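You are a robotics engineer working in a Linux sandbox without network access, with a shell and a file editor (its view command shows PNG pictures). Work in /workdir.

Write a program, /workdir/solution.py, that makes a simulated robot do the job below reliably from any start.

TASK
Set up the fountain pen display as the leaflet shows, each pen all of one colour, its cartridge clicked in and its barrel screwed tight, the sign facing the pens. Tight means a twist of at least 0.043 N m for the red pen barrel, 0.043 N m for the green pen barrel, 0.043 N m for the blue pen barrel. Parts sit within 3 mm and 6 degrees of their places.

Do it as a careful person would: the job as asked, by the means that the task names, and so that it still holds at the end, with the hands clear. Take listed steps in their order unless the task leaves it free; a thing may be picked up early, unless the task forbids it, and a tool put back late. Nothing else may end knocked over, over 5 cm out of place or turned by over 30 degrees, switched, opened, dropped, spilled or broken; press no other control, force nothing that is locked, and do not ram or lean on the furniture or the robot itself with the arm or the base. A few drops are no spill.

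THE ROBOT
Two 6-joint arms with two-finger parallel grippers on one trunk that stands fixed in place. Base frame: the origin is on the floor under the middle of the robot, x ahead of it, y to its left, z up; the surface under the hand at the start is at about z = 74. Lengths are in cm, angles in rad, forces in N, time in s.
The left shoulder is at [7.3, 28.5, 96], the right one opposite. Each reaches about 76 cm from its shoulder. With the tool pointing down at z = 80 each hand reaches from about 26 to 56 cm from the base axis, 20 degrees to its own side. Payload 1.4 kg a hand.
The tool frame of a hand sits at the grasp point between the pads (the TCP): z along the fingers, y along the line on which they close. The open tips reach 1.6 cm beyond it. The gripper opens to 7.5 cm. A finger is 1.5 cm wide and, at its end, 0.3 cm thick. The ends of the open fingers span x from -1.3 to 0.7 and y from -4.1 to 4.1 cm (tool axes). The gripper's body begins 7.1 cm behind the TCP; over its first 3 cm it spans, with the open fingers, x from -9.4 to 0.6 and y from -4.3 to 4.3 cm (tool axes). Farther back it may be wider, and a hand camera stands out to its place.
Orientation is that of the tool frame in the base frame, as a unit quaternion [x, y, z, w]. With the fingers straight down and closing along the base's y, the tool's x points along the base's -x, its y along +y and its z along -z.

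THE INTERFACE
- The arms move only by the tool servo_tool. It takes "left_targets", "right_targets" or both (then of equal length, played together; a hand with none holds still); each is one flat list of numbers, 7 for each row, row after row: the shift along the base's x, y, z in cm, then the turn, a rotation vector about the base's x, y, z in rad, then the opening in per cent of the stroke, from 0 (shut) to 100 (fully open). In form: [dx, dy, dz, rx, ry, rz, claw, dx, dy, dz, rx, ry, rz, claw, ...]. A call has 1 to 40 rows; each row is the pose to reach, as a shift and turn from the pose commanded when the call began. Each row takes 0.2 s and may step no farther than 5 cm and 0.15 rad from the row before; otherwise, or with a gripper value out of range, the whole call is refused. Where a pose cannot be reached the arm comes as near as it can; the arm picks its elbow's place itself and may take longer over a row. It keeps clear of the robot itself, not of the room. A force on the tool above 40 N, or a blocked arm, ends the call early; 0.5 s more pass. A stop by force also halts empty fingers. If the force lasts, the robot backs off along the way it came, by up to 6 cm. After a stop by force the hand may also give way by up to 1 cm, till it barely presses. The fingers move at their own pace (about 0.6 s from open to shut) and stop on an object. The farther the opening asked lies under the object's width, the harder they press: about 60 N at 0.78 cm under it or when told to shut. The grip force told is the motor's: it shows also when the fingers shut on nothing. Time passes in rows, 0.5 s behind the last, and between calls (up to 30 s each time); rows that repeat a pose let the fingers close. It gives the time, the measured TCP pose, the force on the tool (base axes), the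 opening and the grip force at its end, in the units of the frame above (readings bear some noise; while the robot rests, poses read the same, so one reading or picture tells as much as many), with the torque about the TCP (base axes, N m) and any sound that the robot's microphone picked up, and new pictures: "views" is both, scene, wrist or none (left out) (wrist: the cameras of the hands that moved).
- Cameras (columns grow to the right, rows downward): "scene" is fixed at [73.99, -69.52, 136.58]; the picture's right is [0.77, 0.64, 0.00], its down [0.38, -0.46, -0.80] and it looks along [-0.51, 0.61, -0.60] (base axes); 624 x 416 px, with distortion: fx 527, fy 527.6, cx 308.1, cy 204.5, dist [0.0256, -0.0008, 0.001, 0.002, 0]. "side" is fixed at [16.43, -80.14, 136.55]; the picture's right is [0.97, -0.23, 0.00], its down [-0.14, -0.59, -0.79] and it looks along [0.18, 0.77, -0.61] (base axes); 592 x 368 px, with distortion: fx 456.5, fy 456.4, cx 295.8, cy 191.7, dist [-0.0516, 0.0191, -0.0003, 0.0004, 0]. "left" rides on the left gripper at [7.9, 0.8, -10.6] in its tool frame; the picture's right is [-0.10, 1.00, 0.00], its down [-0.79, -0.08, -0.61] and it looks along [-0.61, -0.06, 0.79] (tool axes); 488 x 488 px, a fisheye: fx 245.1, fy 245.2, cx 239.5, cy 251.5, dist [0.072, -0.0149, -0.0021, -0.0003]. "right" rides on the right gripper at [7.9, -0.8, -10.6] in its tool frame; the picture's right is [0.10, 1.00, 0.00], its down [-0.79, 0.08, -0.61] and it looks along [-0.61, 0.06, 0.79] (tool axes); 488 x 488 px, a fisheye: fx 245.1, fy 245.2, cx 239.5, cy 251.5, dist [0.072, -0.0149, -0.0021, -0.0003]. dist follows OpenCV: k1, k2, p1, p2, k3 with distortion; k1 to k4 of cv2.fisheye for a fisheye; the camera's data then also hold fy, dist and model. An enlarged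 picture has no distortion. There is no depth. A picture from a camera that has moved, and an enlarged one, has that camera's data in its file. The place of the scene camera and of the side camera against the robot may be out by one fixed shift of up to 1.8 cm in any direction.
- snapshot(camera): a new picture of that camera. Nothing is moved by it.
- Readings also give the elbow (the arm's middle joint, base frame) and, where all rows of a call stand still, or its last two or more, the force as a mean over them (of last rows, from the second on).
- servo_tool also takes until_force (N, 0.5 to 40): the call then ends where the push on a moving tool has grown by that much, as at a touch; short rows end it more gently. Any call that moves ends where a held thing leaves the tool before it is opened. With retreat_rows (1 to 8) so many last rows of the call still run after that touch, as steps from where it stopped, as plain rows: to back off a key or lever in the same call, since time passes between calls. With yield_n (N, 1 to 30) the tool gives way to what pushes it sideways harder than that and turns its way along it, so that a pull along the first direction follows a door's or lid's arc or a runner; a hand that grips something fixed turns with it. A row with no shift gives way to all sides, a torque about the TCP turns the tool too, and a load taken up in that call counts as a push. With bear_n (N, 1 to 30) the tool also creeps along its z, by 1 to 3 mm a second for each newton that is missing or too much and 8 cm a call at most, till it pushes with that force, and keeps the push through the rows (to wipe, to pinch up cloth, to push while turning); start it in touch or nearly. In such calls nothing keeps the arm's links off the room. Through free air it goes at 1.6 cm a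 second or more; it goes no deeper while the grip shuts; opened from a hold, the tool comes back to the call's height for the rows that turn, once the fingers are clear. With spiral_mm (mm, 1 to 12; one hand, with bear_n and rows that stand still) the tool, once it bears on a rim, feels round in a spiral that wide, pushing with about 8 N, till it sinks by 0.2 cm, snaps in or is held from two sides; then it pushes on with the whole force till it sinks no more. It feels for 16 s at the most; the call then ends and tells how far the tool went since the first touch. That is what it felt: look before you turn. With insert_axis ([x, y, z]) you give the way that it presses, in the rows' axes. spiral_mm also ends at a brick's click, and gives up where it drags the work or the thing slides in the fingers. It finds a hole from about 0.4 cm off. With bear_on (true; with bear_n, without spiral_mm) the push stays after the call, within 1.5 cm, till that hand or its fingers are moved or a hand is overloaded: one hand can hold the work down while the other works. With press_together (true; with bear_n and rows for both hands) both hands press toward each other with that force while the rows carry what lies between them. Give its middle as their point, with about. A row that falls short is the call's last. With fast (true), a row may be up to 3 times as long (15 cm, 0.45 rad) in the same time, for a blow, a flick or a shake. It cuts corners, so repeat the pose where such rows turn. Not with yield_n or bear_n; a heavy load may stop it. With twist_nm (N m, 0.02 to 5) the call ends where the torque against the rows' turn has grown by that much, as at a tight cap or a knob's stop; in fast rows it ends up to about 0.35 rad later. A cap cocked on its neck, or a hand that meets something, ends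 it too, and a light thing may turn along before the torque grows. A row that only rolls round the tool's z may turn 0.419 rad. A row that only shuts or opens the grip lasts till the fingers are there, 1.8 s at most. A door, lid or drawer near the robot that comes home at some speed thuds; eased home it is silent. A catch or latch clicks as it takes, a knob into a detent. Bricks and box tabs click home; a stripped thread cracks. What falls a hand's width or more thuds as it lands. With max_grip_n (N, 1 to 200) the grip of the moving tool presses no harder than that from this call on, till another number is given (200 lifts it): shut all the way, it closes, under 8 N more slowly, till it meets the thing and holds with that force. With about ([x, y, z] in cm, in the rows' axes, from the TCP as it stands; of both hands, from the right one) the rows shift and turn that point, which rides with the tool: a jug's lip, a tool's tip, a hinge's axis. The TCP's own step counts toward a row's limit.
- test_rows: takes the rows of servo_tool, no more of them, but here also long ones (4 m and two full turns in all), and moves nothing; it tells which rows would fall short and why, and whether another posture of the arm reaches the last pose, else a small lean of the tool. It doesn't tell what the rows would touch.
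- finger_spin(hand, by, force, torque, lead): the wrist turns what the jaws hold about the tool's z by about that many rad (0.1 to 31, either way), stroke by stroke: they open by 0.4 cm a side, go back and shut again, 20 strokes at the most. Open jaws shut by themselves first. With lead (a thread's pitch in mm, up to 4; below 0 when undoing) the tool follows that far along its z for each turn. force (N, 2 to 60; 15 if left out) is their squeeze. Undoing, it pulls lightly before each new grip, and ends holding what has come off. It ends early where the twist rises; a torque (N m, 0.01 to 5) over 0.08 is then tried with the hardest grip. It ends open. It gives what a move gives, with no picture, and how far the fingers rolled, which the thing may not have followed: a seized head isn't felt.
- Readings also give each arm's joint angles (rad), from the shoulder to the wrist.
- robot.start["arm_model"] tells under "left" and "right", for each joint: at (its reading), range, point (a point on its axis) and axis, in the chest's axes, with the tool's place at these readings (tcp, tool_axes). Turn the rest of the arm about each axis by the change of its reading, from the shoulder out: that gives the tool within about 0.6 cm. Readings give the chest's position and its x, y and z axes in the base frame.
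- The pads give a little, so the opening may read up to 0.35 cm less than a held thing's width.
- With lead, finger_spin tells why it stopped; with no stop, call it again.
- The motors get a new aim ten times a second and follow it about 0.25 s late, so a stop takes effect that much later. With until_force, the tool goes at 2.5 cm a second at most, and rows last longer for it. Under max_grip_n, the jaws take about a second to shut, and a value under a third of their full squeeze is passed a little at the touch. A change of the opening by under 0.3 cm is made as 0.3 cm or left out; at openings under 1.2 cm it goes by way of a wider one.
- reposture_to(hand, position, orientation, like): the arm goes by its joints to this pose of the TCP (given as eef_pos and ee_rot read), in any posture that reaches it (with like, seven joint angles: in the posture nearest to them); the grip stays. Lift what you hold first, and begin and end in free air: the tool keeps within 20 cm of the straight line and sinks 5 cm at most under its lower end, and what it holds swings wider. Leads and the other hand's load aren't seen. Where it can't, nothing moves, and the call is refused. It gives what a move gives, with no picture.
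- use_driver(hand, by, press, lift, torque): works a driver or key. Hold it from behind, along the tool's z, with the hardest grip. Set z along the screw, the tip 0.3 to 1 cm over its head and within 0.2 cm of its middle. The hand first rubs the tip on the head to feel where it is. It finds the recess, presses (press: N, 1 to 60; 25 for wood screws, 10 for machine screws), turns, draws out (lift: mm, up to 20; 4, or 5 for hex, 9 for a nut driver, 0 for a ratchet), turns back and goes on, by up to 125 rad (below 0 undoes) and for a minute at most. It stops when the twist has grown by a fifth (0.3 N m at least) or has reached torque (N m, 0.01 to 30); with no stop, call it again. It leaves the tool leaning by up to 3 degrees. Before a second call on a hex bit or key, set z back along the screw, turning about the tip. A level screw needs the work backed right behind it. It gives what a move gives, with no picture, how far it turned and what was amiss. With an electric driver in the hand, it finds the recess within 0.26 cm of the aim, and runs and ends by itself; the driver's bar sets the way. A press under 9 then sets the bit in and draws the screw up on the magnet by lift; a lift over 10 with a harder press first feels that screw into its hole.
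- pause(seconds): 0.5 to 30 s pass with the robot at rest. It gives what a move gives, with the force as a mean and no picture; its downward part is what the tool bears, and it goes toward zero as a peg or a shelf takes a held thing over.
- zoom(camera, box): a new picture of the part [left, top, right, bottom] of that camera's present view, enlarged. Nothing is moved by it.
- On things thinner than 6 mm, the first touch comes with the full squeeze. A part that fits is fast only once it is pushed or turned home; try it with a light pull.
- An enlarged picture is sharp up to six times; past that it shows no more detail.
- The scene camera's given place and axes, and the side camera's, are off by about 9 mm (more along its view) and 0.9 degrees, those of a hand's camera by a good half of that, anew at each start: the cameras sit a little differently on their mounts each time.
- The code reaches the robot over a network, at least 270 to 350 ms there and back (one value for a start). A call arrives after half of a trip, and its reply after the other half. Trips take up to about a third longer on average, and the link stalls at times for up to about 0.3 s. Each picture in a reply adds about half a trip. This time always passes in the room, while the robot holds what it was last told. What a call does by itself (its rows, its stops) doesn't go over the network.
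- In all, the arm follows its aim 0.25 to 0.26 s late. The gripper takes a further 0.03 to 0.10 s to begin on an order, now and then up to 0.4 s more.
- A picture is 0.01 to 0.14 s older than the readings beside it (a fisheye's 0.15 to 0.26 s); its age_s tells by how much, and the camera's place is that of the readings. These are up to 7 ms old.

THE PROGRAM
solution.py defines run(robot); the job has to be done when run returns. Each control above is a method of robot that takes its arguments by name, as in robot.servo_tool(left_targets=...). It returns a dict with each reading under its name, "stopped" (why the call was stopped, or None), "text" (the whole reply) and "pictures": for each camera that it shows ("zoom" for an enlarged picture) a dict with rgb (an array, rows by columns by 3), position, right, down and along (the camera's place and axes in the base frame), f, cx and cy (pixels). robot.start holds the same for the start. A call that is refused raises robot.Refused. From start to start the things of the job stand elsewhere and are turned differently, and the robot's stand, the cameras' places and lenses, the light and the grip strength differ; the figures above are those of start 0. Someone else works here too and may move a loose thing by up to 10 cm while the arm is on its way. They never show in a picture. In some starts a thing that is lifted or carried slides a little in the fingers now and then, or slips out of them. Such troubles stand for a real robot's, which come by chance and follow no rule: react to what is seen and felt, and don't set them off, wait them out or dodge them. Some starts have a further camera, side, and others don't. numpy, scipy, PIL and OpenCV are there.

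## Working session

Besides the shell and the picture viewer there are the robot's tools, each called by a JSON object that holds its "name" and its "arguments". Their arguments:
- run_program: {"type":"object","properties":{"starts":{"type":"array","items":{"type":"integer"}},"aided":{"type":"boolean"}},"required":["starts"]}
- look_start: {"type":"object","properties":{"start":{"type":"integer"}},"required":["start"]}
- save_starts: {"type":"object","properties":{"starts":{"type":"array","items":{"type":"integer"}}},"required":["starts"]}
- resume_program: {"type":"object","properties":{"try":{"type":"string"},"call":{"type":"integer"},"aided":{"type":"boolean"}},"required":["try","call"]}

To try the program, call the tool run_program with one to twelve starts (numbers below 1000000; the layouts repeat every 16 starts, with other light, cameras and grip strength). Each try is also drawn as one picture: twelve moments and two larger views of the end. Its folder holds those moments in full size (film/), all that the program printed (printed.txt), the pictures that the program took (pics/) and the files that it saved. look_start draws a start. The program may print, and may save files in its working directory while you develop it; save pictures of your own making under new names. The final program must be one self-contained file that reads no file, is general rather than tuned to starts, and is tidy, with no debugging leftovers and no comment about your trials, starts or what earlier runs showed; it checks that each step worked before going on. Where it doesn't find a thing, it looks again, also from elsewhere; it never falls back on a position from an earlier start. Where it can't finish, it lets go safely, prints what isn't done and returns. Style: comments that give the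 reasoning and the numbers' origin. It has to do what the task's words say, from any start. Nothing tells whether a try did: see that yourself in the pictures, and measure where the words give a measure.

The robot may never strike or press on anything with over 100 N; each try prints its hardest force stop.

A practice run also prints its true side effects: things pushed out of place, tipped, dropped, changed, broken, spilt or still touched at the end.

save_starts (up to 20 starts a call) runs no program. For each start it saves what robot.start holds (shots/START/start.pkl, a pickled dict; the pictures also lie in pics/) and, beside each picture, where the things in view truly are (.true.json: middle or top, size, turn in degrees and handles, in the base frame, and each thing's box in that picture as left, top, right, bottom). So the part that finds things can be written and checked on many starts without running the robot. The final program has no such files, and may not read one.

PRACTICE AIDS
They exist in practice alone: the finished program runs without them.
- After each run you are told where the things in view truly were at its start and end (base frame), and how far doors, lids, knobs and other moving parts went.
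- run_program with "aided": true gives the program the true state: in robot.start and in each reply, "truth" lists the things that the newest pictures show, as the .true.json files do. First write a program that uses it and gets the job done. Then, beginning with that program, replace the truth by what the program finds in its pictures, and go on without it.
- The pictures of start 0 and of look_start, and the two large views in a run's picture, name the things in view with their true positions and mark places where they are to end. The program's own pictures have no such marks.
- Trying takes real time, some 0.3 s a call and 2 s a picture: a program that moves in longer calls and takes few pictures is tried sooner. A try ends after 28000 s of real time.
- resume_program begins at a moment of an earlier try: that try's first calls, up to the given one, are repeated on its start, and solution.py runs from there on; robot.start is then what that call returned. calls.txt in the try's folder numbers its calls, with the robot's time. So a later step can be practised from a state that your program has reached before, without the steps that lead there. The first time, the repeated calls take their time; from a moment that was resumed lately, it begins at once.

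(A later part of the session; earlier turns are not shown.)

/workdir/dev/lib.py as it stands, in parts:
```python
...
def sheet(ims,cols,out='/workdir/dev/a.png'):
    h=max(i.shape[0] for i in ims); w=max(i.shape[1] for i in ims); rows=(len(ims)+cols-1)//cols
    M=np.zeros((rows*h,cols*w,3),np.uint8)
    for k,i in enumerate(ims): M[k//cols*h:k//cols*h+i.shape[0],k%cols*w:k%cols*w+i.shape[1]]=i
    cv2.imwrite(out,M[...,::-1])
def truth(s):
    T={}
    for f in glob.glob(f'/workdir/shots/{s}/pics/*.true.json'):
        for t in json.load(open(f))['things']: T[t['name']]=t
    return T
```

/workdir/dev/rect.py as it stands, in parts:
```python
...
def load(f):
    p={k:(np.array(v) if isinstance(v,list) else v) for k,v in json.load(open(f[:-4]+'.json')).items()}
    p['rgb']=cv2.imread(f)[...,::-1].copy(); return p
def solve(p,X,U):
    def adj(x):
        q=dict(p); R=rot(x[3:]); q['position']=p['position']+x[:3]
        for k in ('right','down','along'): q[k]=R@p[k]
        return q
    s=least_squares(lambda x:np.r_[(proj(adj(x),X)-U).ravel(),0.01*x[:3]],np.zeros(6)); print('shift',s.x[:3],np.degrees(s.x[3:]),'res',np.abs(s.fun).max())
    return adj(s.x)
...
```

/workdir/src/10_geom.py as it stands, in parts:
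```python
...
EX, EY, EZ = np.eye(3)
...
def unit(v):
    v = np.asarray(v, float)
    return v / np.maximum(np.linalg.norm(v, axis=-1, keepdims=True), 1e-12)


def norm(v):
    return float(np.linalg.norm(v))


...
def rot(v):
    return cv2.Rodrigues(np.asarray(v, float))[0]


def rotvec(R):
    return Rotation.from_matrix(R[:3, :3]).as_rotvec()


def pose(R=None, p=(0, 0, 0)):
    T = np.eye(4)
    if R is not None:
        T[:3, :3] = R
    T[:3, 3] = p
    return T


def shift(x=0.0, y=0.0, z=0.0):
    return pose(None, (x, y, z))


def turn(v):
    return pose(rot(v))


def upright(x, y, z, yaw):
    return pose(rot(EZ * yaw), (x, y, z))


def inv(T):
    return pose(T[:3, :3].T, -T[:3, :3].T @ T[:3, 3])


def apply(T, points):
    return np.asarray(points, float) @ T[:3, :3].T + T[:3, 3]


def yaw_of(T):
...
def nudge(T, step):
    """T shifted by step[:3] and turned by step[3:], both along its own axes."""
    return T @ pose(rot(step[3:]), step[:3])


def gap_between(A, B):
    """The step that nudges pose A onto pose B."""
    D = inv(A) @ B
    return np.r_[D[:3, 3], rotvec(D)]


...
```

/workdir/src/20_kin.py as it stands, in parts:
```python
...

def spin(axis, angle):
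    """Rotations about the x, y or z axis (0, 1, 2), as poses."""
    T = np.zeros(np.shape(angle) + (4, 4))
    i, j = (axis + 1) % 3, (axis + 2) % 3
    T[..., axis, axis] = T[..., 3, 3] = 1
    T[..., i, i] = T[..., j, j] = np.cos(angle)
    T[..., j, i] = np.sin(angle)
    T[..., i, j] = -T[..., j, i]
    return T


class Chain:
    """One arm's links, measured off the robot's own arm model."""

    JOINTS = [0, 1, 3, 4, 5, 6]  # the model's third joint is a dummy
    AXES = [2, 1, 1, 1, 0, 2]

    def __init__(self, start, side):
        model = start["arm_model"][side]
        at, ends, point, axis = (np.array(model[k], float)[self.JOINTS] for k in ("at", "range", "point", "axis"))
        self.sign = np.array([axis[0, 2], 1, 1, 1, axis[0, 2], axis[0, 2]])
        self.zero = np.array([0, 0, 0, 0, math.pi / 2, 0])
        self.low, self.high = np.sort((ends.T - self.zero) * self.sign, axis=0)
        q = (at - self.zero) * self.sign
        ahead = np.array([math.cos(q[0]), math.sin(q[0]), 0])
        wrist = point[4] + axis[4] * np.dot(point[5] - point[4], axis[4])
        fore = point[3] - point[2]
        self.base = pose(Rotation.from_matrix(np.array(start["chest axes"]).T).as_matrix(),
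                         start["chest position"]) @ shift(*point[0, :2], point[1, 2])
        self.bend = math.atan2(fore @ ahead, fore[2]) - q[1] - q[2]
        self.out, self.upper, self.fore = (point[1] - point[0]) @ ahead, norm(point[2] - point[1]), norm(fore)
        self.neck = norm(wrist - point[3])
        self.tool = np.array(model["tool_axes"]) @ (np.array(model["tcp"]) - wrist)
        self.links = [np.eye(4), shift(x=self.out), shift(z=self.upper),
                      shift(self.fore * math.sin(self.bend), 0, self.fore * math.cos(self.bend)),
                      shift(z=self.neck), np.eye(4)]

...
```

View /workdir/dev/a.png

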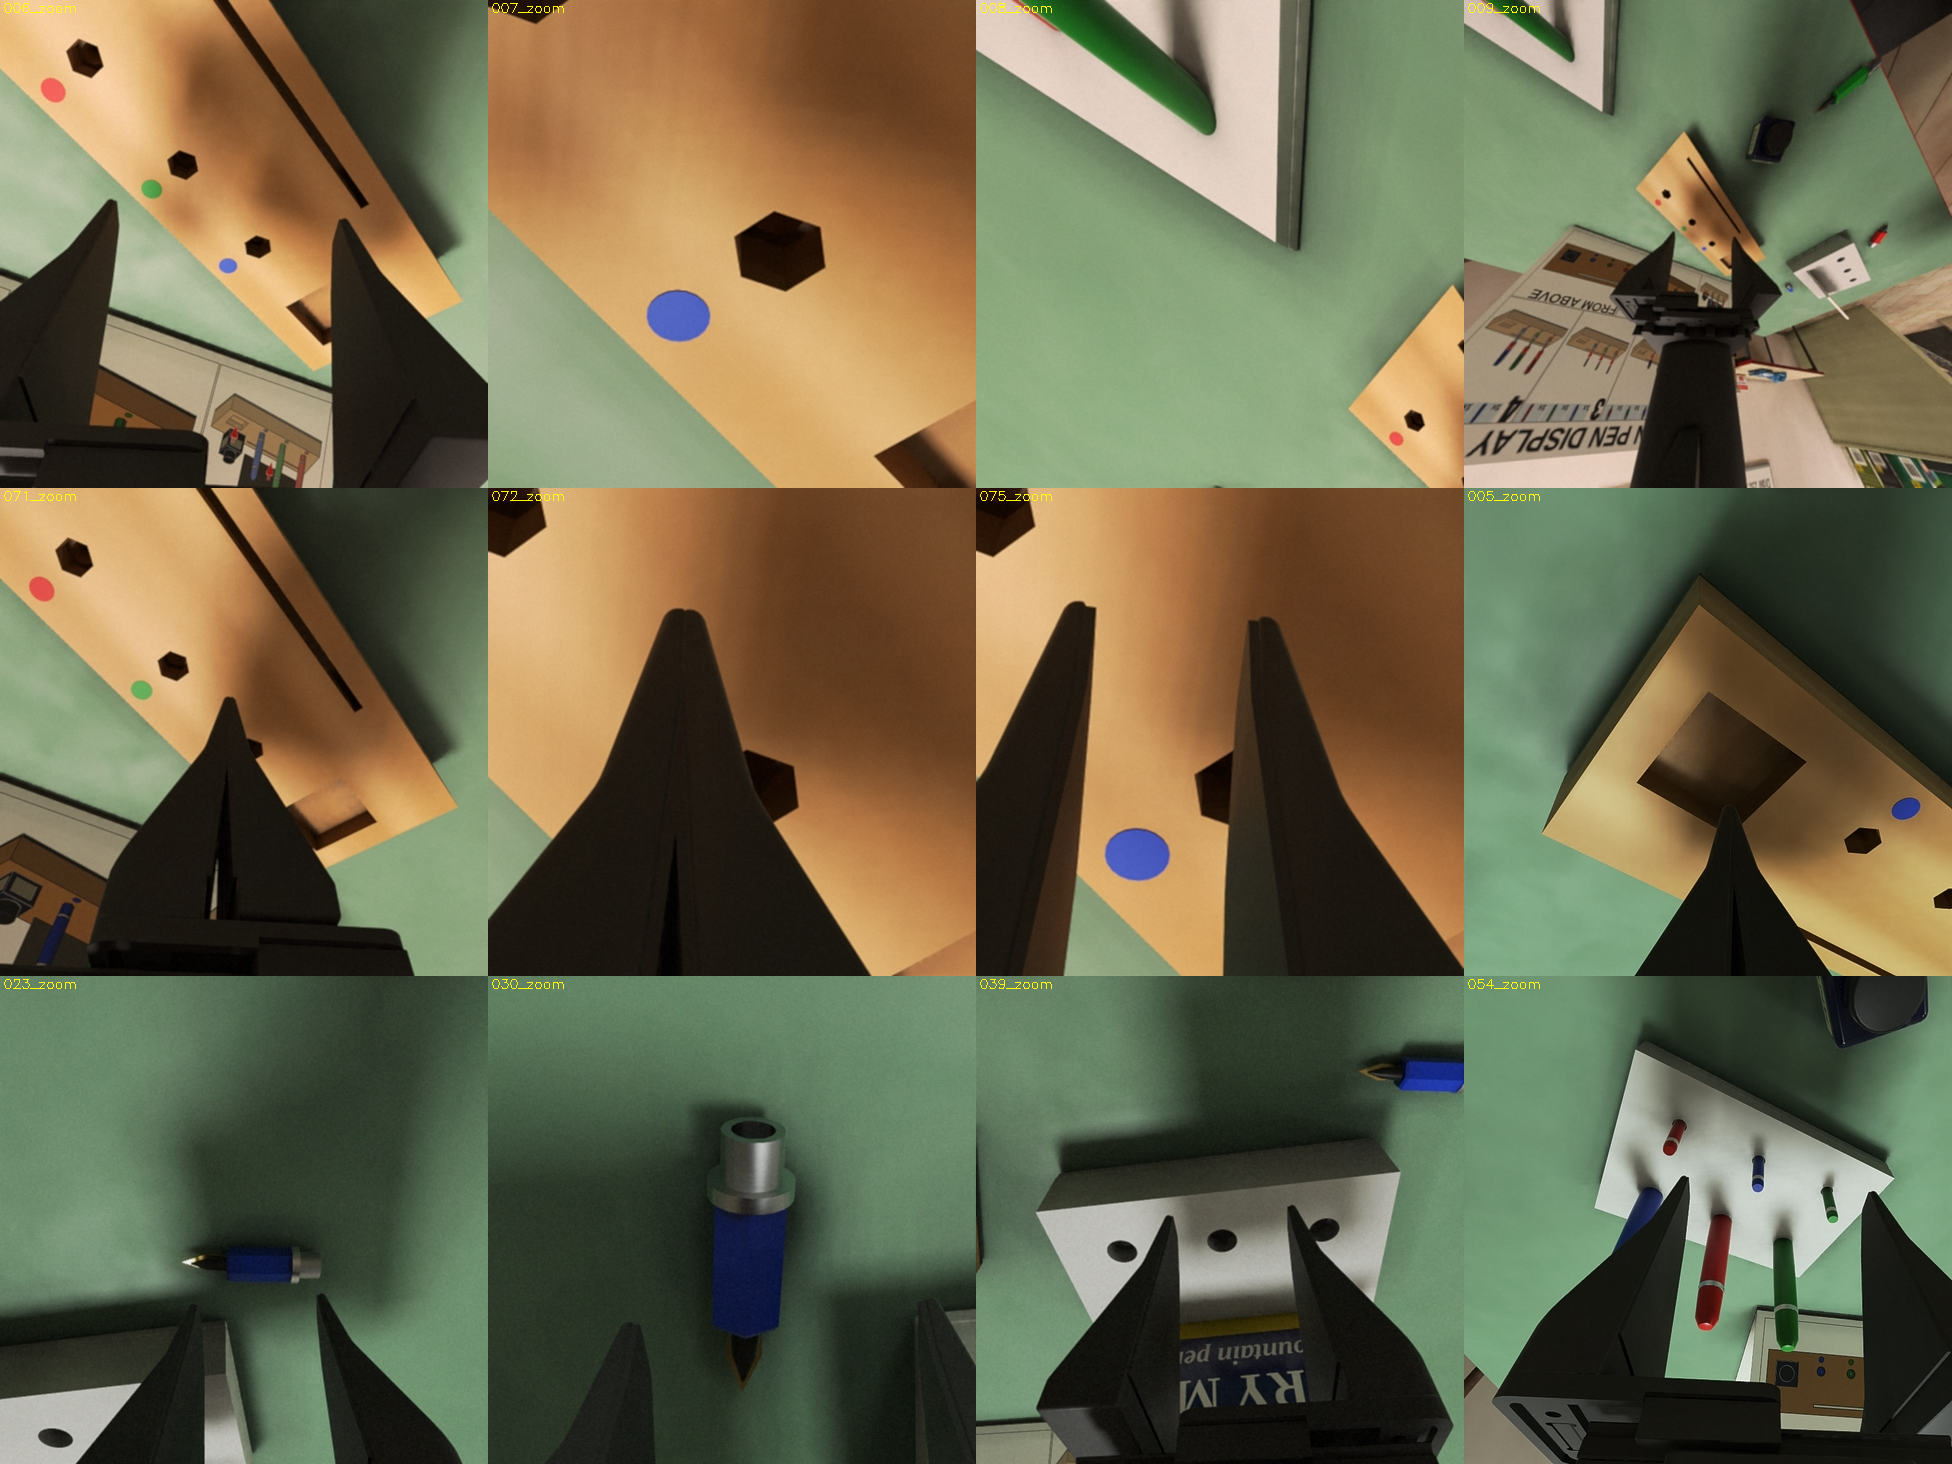

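```bash
cd /workdir && python3 - <<'E'
import re
s=open('src/10_geom.py').read()
s=s.replace('''def rotvec(R):
    return Rotation.from_matrix(R[:3, :3]).as_rotvec()
''','''def rotvec(R):
    half = 0.5 * np.array([R[2, 1] - R[1, 2], R[0, 2] - R[2, 0], R[1, 0] - R[0, 1]])
    sine, cosine = norm(half), (R[0, 0] + R[1, 1] + R[2, 2] - 1) / 2
    if cosine < -0.9:
        return Rotation.from_matrix(R[:3, :3]).as_rotvec()
    return half * (math.atan2(sine, cosine) / sine if sine > 1e-9 else 1.0)
''')
s=s.replace('''def turn(v):
    return pose(rot(v))


def upright(x, y, z, yaw):
    return pose(rot(EZ * yaw), (x, y, z))


def inv(T):
    return pose(T[:3, :3].T, -T[:3, :3].T @ T[:3, 3])
''','''def spin(axis, angle):
    """A turn about the x, y or z axis (0, 1, 2) as a pose; a stack of them for many angles."""
    T = np.zeros(np.shape(angle) + (4, 4))
    i, j = (axis + 1) % 3, (axis + 2) % 3
    T[..., axis, axis] = T[..., 3, 3] = 1
    T[..., i, i] = T[..., j, j] = np.cos(angle)
    T[..., j, i] = np.sin(angle)
    T[..., i, j] = -T[..., j, i]
    return T


def upright(x, y, z, yaw):
    return shift(x, y, z) @ spin(2, yaw)


inv = np.linalg.inv
''')
s=s.replace('''def apply(T, points):
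    return np.asarray(points, float) @ T[:3, :3].T + T[:3, 3]
''','''def apply(T, points):
    moved = np.asarray(points, float) @ np.swapaxes(T[..., :3, :3], -1, -2)
    return moved + (T[:3, 3] if T.ndim == 2 else T[..., None, :3, 3])
''')
s+='''

def variances(*sigmas):
    return np.diag(np.square(sigmas))


def turned_spread(R, spread):
    """The covariance of a step, carried over into other axes."""
    both = np.kron(np.eye(2), R[:3, :3])
    return both @ spread @ both.T


class Boxes:
    """Many boxes at once, each given as (pose, low corner, high corner)."""

    def __init__(self, boxes):
        self.into = inv(np.array([T @ shift(*np.add(low, high) / 2) for T, low, high in boxes]))
        self.half = np.array([np.subtract(high, low) / 2 for _, low, high in boxes])

    def distance(self, points):
        """From each point to the nearest box; negative inside one."""
        flat = points.reshape(-1, 3).astype(np.float32)
        best = np.full(len(flat), np.inf, np.float32)
        for into, half in zip(self.into.astype(np.float32), self.half.astype(np.float32)):
            x, y, z = np.abs(into[:3, :3] @ flat.T + into[:3, 3:]) - half[:, None]
            outside = np.sqrt(np.maximum(x, 0) ** 2 + np.maximum(y, 0) ** 2 + np.maximum(z, 0) ** 2)
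            best = np.minimum(best, np.where(outside > 0, outside, np.maximum(np.maximum(x, y), z)))
        return best.reshape(points.shape[:-1])

    def hide(self, points, eye, margin):
        """Which points cannot be seen from the eye for a box in the way."""
        a = apply(self.into, points)
        way = apply(self.into, eye[None]) - a
        way[np.abs(way) < 1e-9] = 1e-9
        size = (self.half + margin)[:, None]
        near, far = (-size - a) / way, (size - a) / way
        enter, leave = np.minimum(near, far).max(axis=2), np.maximum(near, far).min(axis=2)
        return ((enter < leave) & (leave > 0) & (enter < 1)).any(axis=0)
'''
open('src/10_geom.py','w').write(s)
s=open('src/20_kin.py').read()
i=s.index('def spin'); j=s.index('class Chain')
open('src/20_kin.py','w').write(s[:i]+s[j:])
E
cat > src/30_vision.py <<'E'


# ----------------------------------------------------------------------------------------------
# Pictures, and fitting a known outline to one.
# ----------------------------------------------------------------------------------------------

# Typical tints as (log R/G, log B/G), with the picture balanced so that the table has its own.
TINTS = {"table": (-0.27, -0.21), "white": (0.0, 0.0), "wood": (0.25, -0.5),
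         "red": (1.2, 0.0), "green": (-0.8, -0.7), "blue": (-0.4, 0.8)}
SHADES = list(TINTS) + ["dark", "unseen"]


class View:
    """One picture with its lens. `told` is the camera's pose as the robot reports it."""

    def __init__(self, picture):
        self.rgb = np.asarray(picture["rgb"], np.float32)
        self.size = np.array(self.rgb.shape[1::-1])
        axes = np.array([picture["right"], picture["down"], picture["along"]], float).T
        self.told = pose(Rotation.from_matrix(axes).as_matrix(), picture["position"])
        self.f = np.array([picture["f"], picture.get("fy", picture["f"])], float)
        self.centre = np.array([picture["cx"], picture["cy"]], float)
        self.dist = None if picture.get("dist") is None else np.asarray(picture["dist"], float)
        self.fisheye = picture.get("model") == "fisheye"
        self.hidden = np.zeros(self.rgb.shape[:2], np.uint8)
        self._blurred = {}

    def pixels(self, points):
        """Points in the camera's frame -> pixels."""
        P = np.asarray(points, float)
        if self.fisheye:
            r = np.maximum(np.hypot(P[..., 0], P[..., 1]), 1e-9)
            t = np.minimum(np.arctan2(r, P[..., 2]), 1.5)
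            k1, k2, k3, k4 = self.dist[:4]
            t2 = t * t
            bent = t * (1 + t2 * (k1 + t2 * (k2 + t2 * (k3 + t2 * k4))))
            return P[..., :2] * (bent / r)[..., None] * self.f + self.centre
        u = P[..., :2] / np.maximum(P[..., 2:], 0.05)
        if self.dist is not None:
            k1, k2, p1, p2 = self.dist[:4]
            x, y = u[..., 0], u[..., 1]
            r2 = np.minimum(x * x + y * y, 2.0)
            s = 1 + k1 * r2 + k2 * r2 * r2
            u = np.stack([x * s + 2 * p1 * x * y + p2 * (r2 + 2 * x * x),
                          y * s + p1 * (r2 + 2 * y * y) + 2 * p2 * x * y], -1)
        return u * self.f + self.centre

    def blurred(self, sigma):
        if sigma not in self._blurred:
            self._blurred[sigma] = cv2.GaussianBlur(self.rgb, (0, 0), sigma)
        return self._blurred[sigma]

    def sample(self, uv, sigma=0.7):
        uv = np.asarray(uv, np.float32)
        grid = uv.reshape(len(uv), -1, 2)
        found = cv2.remap(self.blurred(sigma), grid[..., 0], grid[..., 1], cv2.INTER_LINEAR,
                          borderMode=cv2.BORDER_REPLICATE)
        return found.reshape(uv.shape[:-1] + (3,))

    def shows(self, uv):
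        """Which pixels lie in the picture and are not behind the robot."""
        inside = np.all((uv > 2) & (uv < self.size - 3), axis=-1)
        if self.fisheye:
            inside &= np.linalg.norm(uv - self.centre, axis=-1) < 0.6 * self.size[0]
        at = np.clip(uv, 0, self.size - 1).astype(int)
        return inside & (self.hidden[at[..., 1], at[..., 0]] == 0)

    def hide(self, solids, margin):
        """Mark what convex solids (corner lists in the camera's frame) cover, plus a margin."""
        for corners in solids:
            corners = corners[corners[:, 2] > 0.5]
            if len(corners) < 3:
                continue
            hull = cv2.convexHull(np.clip(self.pixels(corners), -9999, 9999).astype(np.int32))
            cv2.fillConvexPoly(self.hidden, hull, 1)
            rim = margin * self.f[0] / np.linalg.norm(corners, axis=1).mean()
            cv2.polylines(self.hidden, [hull], True, 1, int(min(2 * rim + 2, 200)))

    def shades(self, uv, table):
        """The index in SHADES of what each pixel shows, given the table's colour in this camera."""
        rgb = self.sample(uv)
        level = np.log(rgb + 8) - np.log(table + 8)
        tint = level[..., ::2] - level[..., 1:2] + TINTS["table"]
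        found = np.argmin([np.square(tint - typical).sum(axis=-1) for typical in TINTS.values()], axis=0)
        found[rgb.max(axis=-1) < 0.27 * table.max()] = SHADES.index("dark")
        found[~self.shows(uv)] = SHADES.index("unseen")
        return found


# How the colour changes when an edge is crossed outward; ANY accepts every change.
ANY = np.zeros(3)
LIGHTER = unit([1, 1, 1])
LEAVING = {"red": unit([-2, 1, 1]), "green": unit([1, -2, 1]), "blue": unit([1, 1, -2])}


def edge_rows(points, along, outward, change, weight=1.0):
    """An outline is an array with one row per sample: place, tangent, outward, change, weight."""
    rows = np.zeros((len(points), 13))
    rows[:, :3], rows[:, 3:6], rows[:, 6:9] = points, along, outward
    rows[:, 9:12], rows[:, 12] = change, weight
    return rows


def line_edge(a, b, outward, change, step, weight=1.0):
    a, b = np.asarray(a, float), np.asarray(b, float)
    n = max(2, round(norm(b - a) / step))
    part = (np.arange(n) + 1) / (n + 1)
    return edge_rows(a + np.outer(part, b - a), unit(b - a), outward, change, weight)


def polygon_edge(corners, change, step, weight=1.0):
    corners = np.asarray(corners, float)
    return np.vstack([line_edge(a, b, unit((a + b) / 2 - corners.mean(axis=0)), change, step, weight)
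                      for a, b in zip(corners, np.roll(corners, -1, axis=0))])


def circle_edge(centre, radius, change, n, weight=1.0, middle=0.0, span=2 * math.pi, outward=None):
    a = middle + span * ((np.arange(n) + 0.5) / n - 0.5)
    out = np.c_[np.cos(a), np.sin(a), np.zeros(n)]
    return edge_rows(np.asarray(centre, float) + radius * out, np.c_[-out[:, 1], out[:, 0], out[:, 2]],
                     out if outward is None else outward, change, weight)


def near_arc(eye, z, radius, outward, change, weight=1.0):
    """The part of a ring round the z axis that faces the eye."""
    return circle_edge((0, 0, z), radius, change, 9, weight, math.atan2(eye[1], eye[0]), 2.1, outward)


def flanks(eye, low, high, change, step, weight=1.0):
    """The two sides of a cylinder or cone between rings (z, radius), as seen from the eye."""
    (z0, r0), (z1, r1) = low, high
    touch = (r0 + (r1 - r0) / (z1 - z0) * (eye[2] - z0)) / max(math.hypot(eye[0], eye[1]), 1e-6)
    if abs(touch) > 0.9:
        return np.zeros((0, 13))
    angles = math.atan2(eye[1], eye[0]) + math.acos(touch) * np.array([-1, 1])
    return np.vstack([line_edge(r0 * out + z0 * EZ, r1 * out + z1 * EZ, out, change, step, weight)
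                      for out in np.c_[np.cos(angles), np.sin(angles), np.zeros(2)]])


def rectangle(x, y, z, half_x, half_y):
    return np.array([[x - half_x, y - half_y, z], [x + half_x, y - half_y, z],
                     [x + half_x, y + half_y, z], [x - half_x, y + half_y, z]])


def hexagon(x, y, z, across_flats):
    """Its flats face along x."""
    a = math.pi / 6 + np.arange(6) * math.pi / 3
    return np.c_[np.cos(a), np.sin(a), np.zeros(6)] * across_flats / math.sqrt(3) + (x, y, z)


def find_edges(view, uv, normal, change, reach):
    """Along each normal, the two likeliest edges: their offsets (pixels) and strengths."""
    step = 1.0 if reach <= 14 else 2.0 if reach <= 40 else 3.0
    s = np.arange(-math.ceil(reach / step) - 2, math.ceil(reach / step) + 3) * step
    line = uv[:, None] + s[None, :, None] * normal[:, None]
    side = np.c_[-normal[:, 1], normal[:, 0]][:, None] * 1.3 * step
    profile = sum(view.sample(line + k * side, 0.7 * step) for k in (-1, 0, 1)) / 3
    signed = np.any(change != 0, axis=1)[:, None]

    def slope(values):
        g = values[:, 2:] - values[:, :-2]
        return np.where(signed, np.einsum("nsc,nc->ns", g, change), np.linalg.norm(g, axis=2))

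    # Ratios of brightness rank the edges, as they stay the same in shadow. Plain differences
    # place them, as the lens blurs those evenly.
    ratio, plain = slope(np.log(profile + 14)), np.linalg.norm(profile[:, 2:] - profile[:, :-2], axis=2)
    rank = ratio[:, 1:-1]
    peak = (rank >= ratio[:, :-2]) & (rank > ratio[:, 2:]) & (rank > 0.04)
    score = np.where(peak, np.minimum(rank, 0.3) + 0.1 * rank, 0) * np.exp(-0.5 * (s[2:-2] / reach) ** 2)
    offsets, strengths, row = [], [], np.arange(len(uv))
    for _ in range(2):
        k = score.argmax(axis=1)
        strengths.append(np.where(score[row, k] > 0, rank[row, k], 0))
        score[row, k] = 0
        near = np.clip(k[:, None] + np.arange(3), 1, plain.shape[1] - 2)
        j = near[row, np.take_along_axis(plain, near, 1).argmax(axis=1)]
        a, b, c = (plain[row, j + d] for d in (-1, 0, 1))
        offsets.append(s[j + 1] + step * np.clip(0.5 * (c - a) / np.maximum(2 * b - a - c, 1e-6), -1, 1))
    return np.array(offsets).T, np.array(strengths).T


class Fit:
    """What a picture tells of a pose: `rows @ (step from T) = rest`, each row good to about 1."""

    def __init__(self, T, rows=np.zeros((0, 6)), rest=None, agree=0.0, count=0, seen=0):
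        self.T, self.rows, self.rest = T, rows, np.zeros(len(rows)) if rest is None else rest
        self.agree, self.count, self.seen = agree, count, seen

    @property
    def score(self):
        return self.count * self.agree ** 3


def pixel_slopes(view, T, points, normal):
    """How far each sample moves along its normal for a step of the pose."""
    P = apply(T, points)
    here = view.pixels(P)
    pull = np.stack([((view.pixels(P + 1e-3 * axis) - here) * normal).sum(axis=1) for axis in T[:3, :3].T], 1) / 1e-3
    return here, np.c_[pull, np.cross(points, pull)]


def fit_outline(view, outline, prior, spread, guess=None, reach_cm=None, hidden=None):
    """Move a thing's pose in the camera's frame till its outline lies on the picture's edges.

    outline(eye) gives the edges seen from a point of the thing's frame. The pose is expected at
    `prior` with covariance `spread`. hidden(points, eye) tells which samples other things cover.
    """
    T = prior if guess is None else guess
    # A seventh unknown lets the whole outline swell, as blur and exposure make it do.
    stiffness = np.diag(np.r_[np.zeros(6), 1 / 0.4 ** 2])
    stiffness[:6, :6] = inv(spread + 1e-10 * np.eye(6))
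    reach, swell = None, 0.0
    while True:
        eye = inv(T)[:3, 3]
        edges = outline(eye)
        P = apply(T, edges[:, :3])
        uv = view.pixels(P)
        seen = view.shows(uv) & (P[:, 2] > 1)
        if hidden is not None and seen.any():
            seen[seen] = ~hidden(edges[seen, :3], eye)
        if seen.sum() < 8:
            return Fit(T)
        edges, uv, per_cm = edges[seen], uv[seen], view.f[0] / np.median(np.linalg.norm(P[seen], axis=1))
        tangent, outward = (view.pixels(apply(T, edges[:, :3] + 0.01 * edges[:, k:k + 3])) - uv for k in (3, 6))
        normal = unit(np.c_[-tangent[:, 1], tangent[:, 0]])
        normal *= np.where((normal * outward).sum(axis=1) < 0, -1, 1)[:, None]
        finest = max(2.5, 0.05 * per_cm)
        if reach is None:
            J = pixel_slopes(view, T, edges[:, :3], normal)[1]
            likely = 2.5 * math.sqrt(np.percentile(((J @ spread) * J).sum(axis=1), 80))
            reach = max(min(likely, (reach_cm or 1.2) * per_cm, 70), 1.6 * finest)
        offsets, strengths = find_edges(view, uv, normal, edges[:, 9:12], reach)
        strengths *= view.shows(uv[:, None] + offsets[..., None] * normal[:, None])
        row = np.arange(len(uv))
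        for part in (0.5, 0.28, 0.18):
            scale = part * reach
            now, J = pixel_slopes(view, T, edges[:, :3], normal)
            J = np.c_[J, np.ones(len(J))]
            miss = offsets - ((now - uv) * normal).sum(axis=1)[:, None] - swell
            trust = np.minimum(strengths / 0.15, 1) / (1 + (miss / (1.5 * scale)) ** 2) ** 2
            best = trust.argmax(axis=1)
            miss, trust = miss[row, best], trust[row, best]
            # Neighbouring samples share their errors, so each counts for a quarter.
            w = 0.25 * trust * edges[:, 12] / scale ** 2
            info, pull = J.T @ (J * w[:, None]), J.T @ (w * miss)
            step = np.linalg.solve(info + stiffness, pull + stiffness @ np.r_[gap_between(T, prior), -swell])
            T, swell = nudge(T, step[:6]), swell + step[6]
        if reach <= finest:
            break
        reach = max(finest, 0.55 * reach)
    good = (np.abs(miss) < 0.5 * finest) & (strengths[row, best] > 0)
    pull = pull - info @ step - stiffness[6] * swell
    share = info[:6, 6] / (info[6, 6] + stiffness[6, 6])
    sizes, axes = np.linalg.eigh(info[:6, :6] - np.outer(share, info[6, :6]))
    sizes, axes = np.sqrt(sizes[sizes > 1e-3]), axes[:, sizes > 1e-3]
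    return Fit(T, axes.T * sizes[:, None], axes.T @ (pull[:6] - share * pull[6]) / sizes,
               float(np.average(good, weights=edges[:, 12])), int(good.sum()), len(good))
E
cat > src/35_belief.py <<'E'


# ----------------------------------------------------------------------------------------------
# One Kalman filter holds everything that is uncertain: the errors of the joints, the cameras'
# places and the things' poses. So a picture of a known thing also corrects the arm that took it.
# ----------------------------------------------------------------------------------------------


class Node:
    """Six numbers in the filter: a pose, or an error for each joint."""

    def __init__(self, value, at):
        self.value, self.at = value, slice(at, at + 6)

    def stepped(self, step):
        return nudge(self.value, step) if self.value.ndim == 2 else self.value + step


class Belief:
    # No outline or lens model is better than this (cm, rad).
    FLOOR = variances(0.012, 0.012, 0.012, 0.002, 0.002, 0.002)

    def __init__(self):
        self.nodes, self.P = [], np.zeros((0, 0))

    def add(self, value, spread):
        self.nodes.append(Node(value, len(self.P)))
        self.P = np.pad(self.P, (0, 6))
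        self.reset(self.nodes[-1], value, spread)
        return self.nodes[-1]

    def reset(self, node, value, spread):
        node.value = value
        self.loosen(node, spread, 0.0)

    def loosen(self, node, spread, keep=1.0):
        """Add doubt, after keeping only a part of the old."""
        self.P[node.at] *= keep
        self.P[:, node.at] *= keep
        self.P[node.at, node.at] += spread

    def slopes(self, read, nodes):
        """The pose that read() gives, and how it steps with each number of the filter."""
        T, H = read(), np.zeros((6, len(self.P)))
        for node in set(nodes):
            value = node.value
            for k, step in enumerate(1e-5 * np.eye(6)):
                node.value = node.stepped(step)
                H[:, node.at.start + k] = gap_between(T, read()) / 1e-5
                node.value = value
        return T, H

    def predict(self, read, nodes):
        T, H = self.slopes(read, nodes)
        return T, H @ self.P @ H.T

    def restate(self, node, read, nodes):
        """Let a node stand for the pose that read() gives, keeping what is known about it."""
        node.value, H = self.slopes(read, nodes)
        cross = H @ self.P
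        self.P[node.at], self.P[:, node.at] = cross, cross.T
        self.P[node.at, node.at] = cross @ H.T

    def surprise(self, read, nodes, fit):
        """How far a fit lies from what is expected, in standard deviations."""
        T, spread = self.predict(read, nodes)
        miss = fit.rest - fit.rows @ gap_between(fit.T, T)
        return math.sqrt(miss @ np.linalg.solve(fit.rows @ (spread + self.FLOOR) @ fit.rows.T + np.eye(len(miss)), miss))

    def update(self, read, nodes, fit):
        noise = np.eye(len(fit.rows)) + fit.rows @ self.FLOOR @ fit.rows.T
        before, total = [node.value for node in self.nodes], np.zeros(len(self.P))
        # The first errors are several degrees, too much for one linear step.
        for _ in range(4):
            T, H = self.slopes(read, nodes)
            H = fit.rows @ H
            gain = np.linalg.solve(H @ self.P @ H.T + noise, H @ self.P).T
            last, total = total, gain @ (fit.rest - fit.rows @ gap_between(fit.T, T) + H @ total)
            for node, value in zip(self.nodes, before):
                node.value = value
                node.value = node.stepped(total[node.at])
            if np.abs((total - last).reshape(-1, 6)[:, 3:]).max() < 0.01:
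                break
        self.P -= gain @ H @ self.P
        self.P = (self.P + self.P.T) / 2
E
cat > /tmp/t.py <<'E'
exec(open('/workdir/dev/lib.py').read())
ims=[]
COL=np.array([[90,160,90],[255,255,255],[230,160,60],[255,0,0],[0,255,0],[0,0,255],[0,0,0],[128,128,128]],np.uint8)
for s,cam in [(0,'scene'),(3,'scene'),(5,'scene'),(7,'scene'),(9,'scene'),(14,'scene'),(13,'scene'),(12,'scene'),(2,'left'),(6,'left'),(8,'right'),(14,'left')]:
    st=pickle.load(open(f'/workdir/shots/{s}/start.pkl','rb')); v=View(st['pictures'][cam])
    G=np.array([[x,y,74] for x in range(30,64,2) for y in range(-44,45,2)],float); uv=v.pixels(apply(inv(v.told),G)); c=v.sample(uv[v.shows(uv)])
    c=c[(c[:,1]>c[:,0]*1.1)&(c[:,1]>c[:,2])]; tb=np.median(c,0); print(s,cam,tb)
    uv=np.stack(np.meshgrid(np.arange(v.size[0]),np.arange(v.size[1])),-1).astype(float)
    ims.append(COL[v.shades(uv,tb)])
print({tuple(t['foot_top_z']) for s in range(16) for n,t in truth(s).items() if 'stand' in n or 'holder' in n or 'leaf' in n})
sheet([cv2.resize(i,None,fx=.75,fy=.75,interpolation=cv2.INTER_AREA) for i in ims],4)
E
python3 /tmp/t.py
```

```text
0 scene [151.27 188.56 157.06]
3 scene [153.59 205.54 177.71]
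5 scene [134.63 169.69 144.68]
7 scene [ 97.4  136.96 109.18]
9 scene [102.82 141.4  117.1 ]
14 scene [ 89.13 145.71 123.12]
13 scene [151.24 181.68 145.07]
12 scene [107.92 143.36 115.42]
2 left [104.86 140.38 116.7 ]
6 left [111.78 139.86 109.48]
8 right [100.6  128.21 102.26]
14 left [124.18 164.14 125.47]
{(74.0, 77.6), (74.0, 77.8), (74.0, 100.5), (74.0, 78.0)}
```

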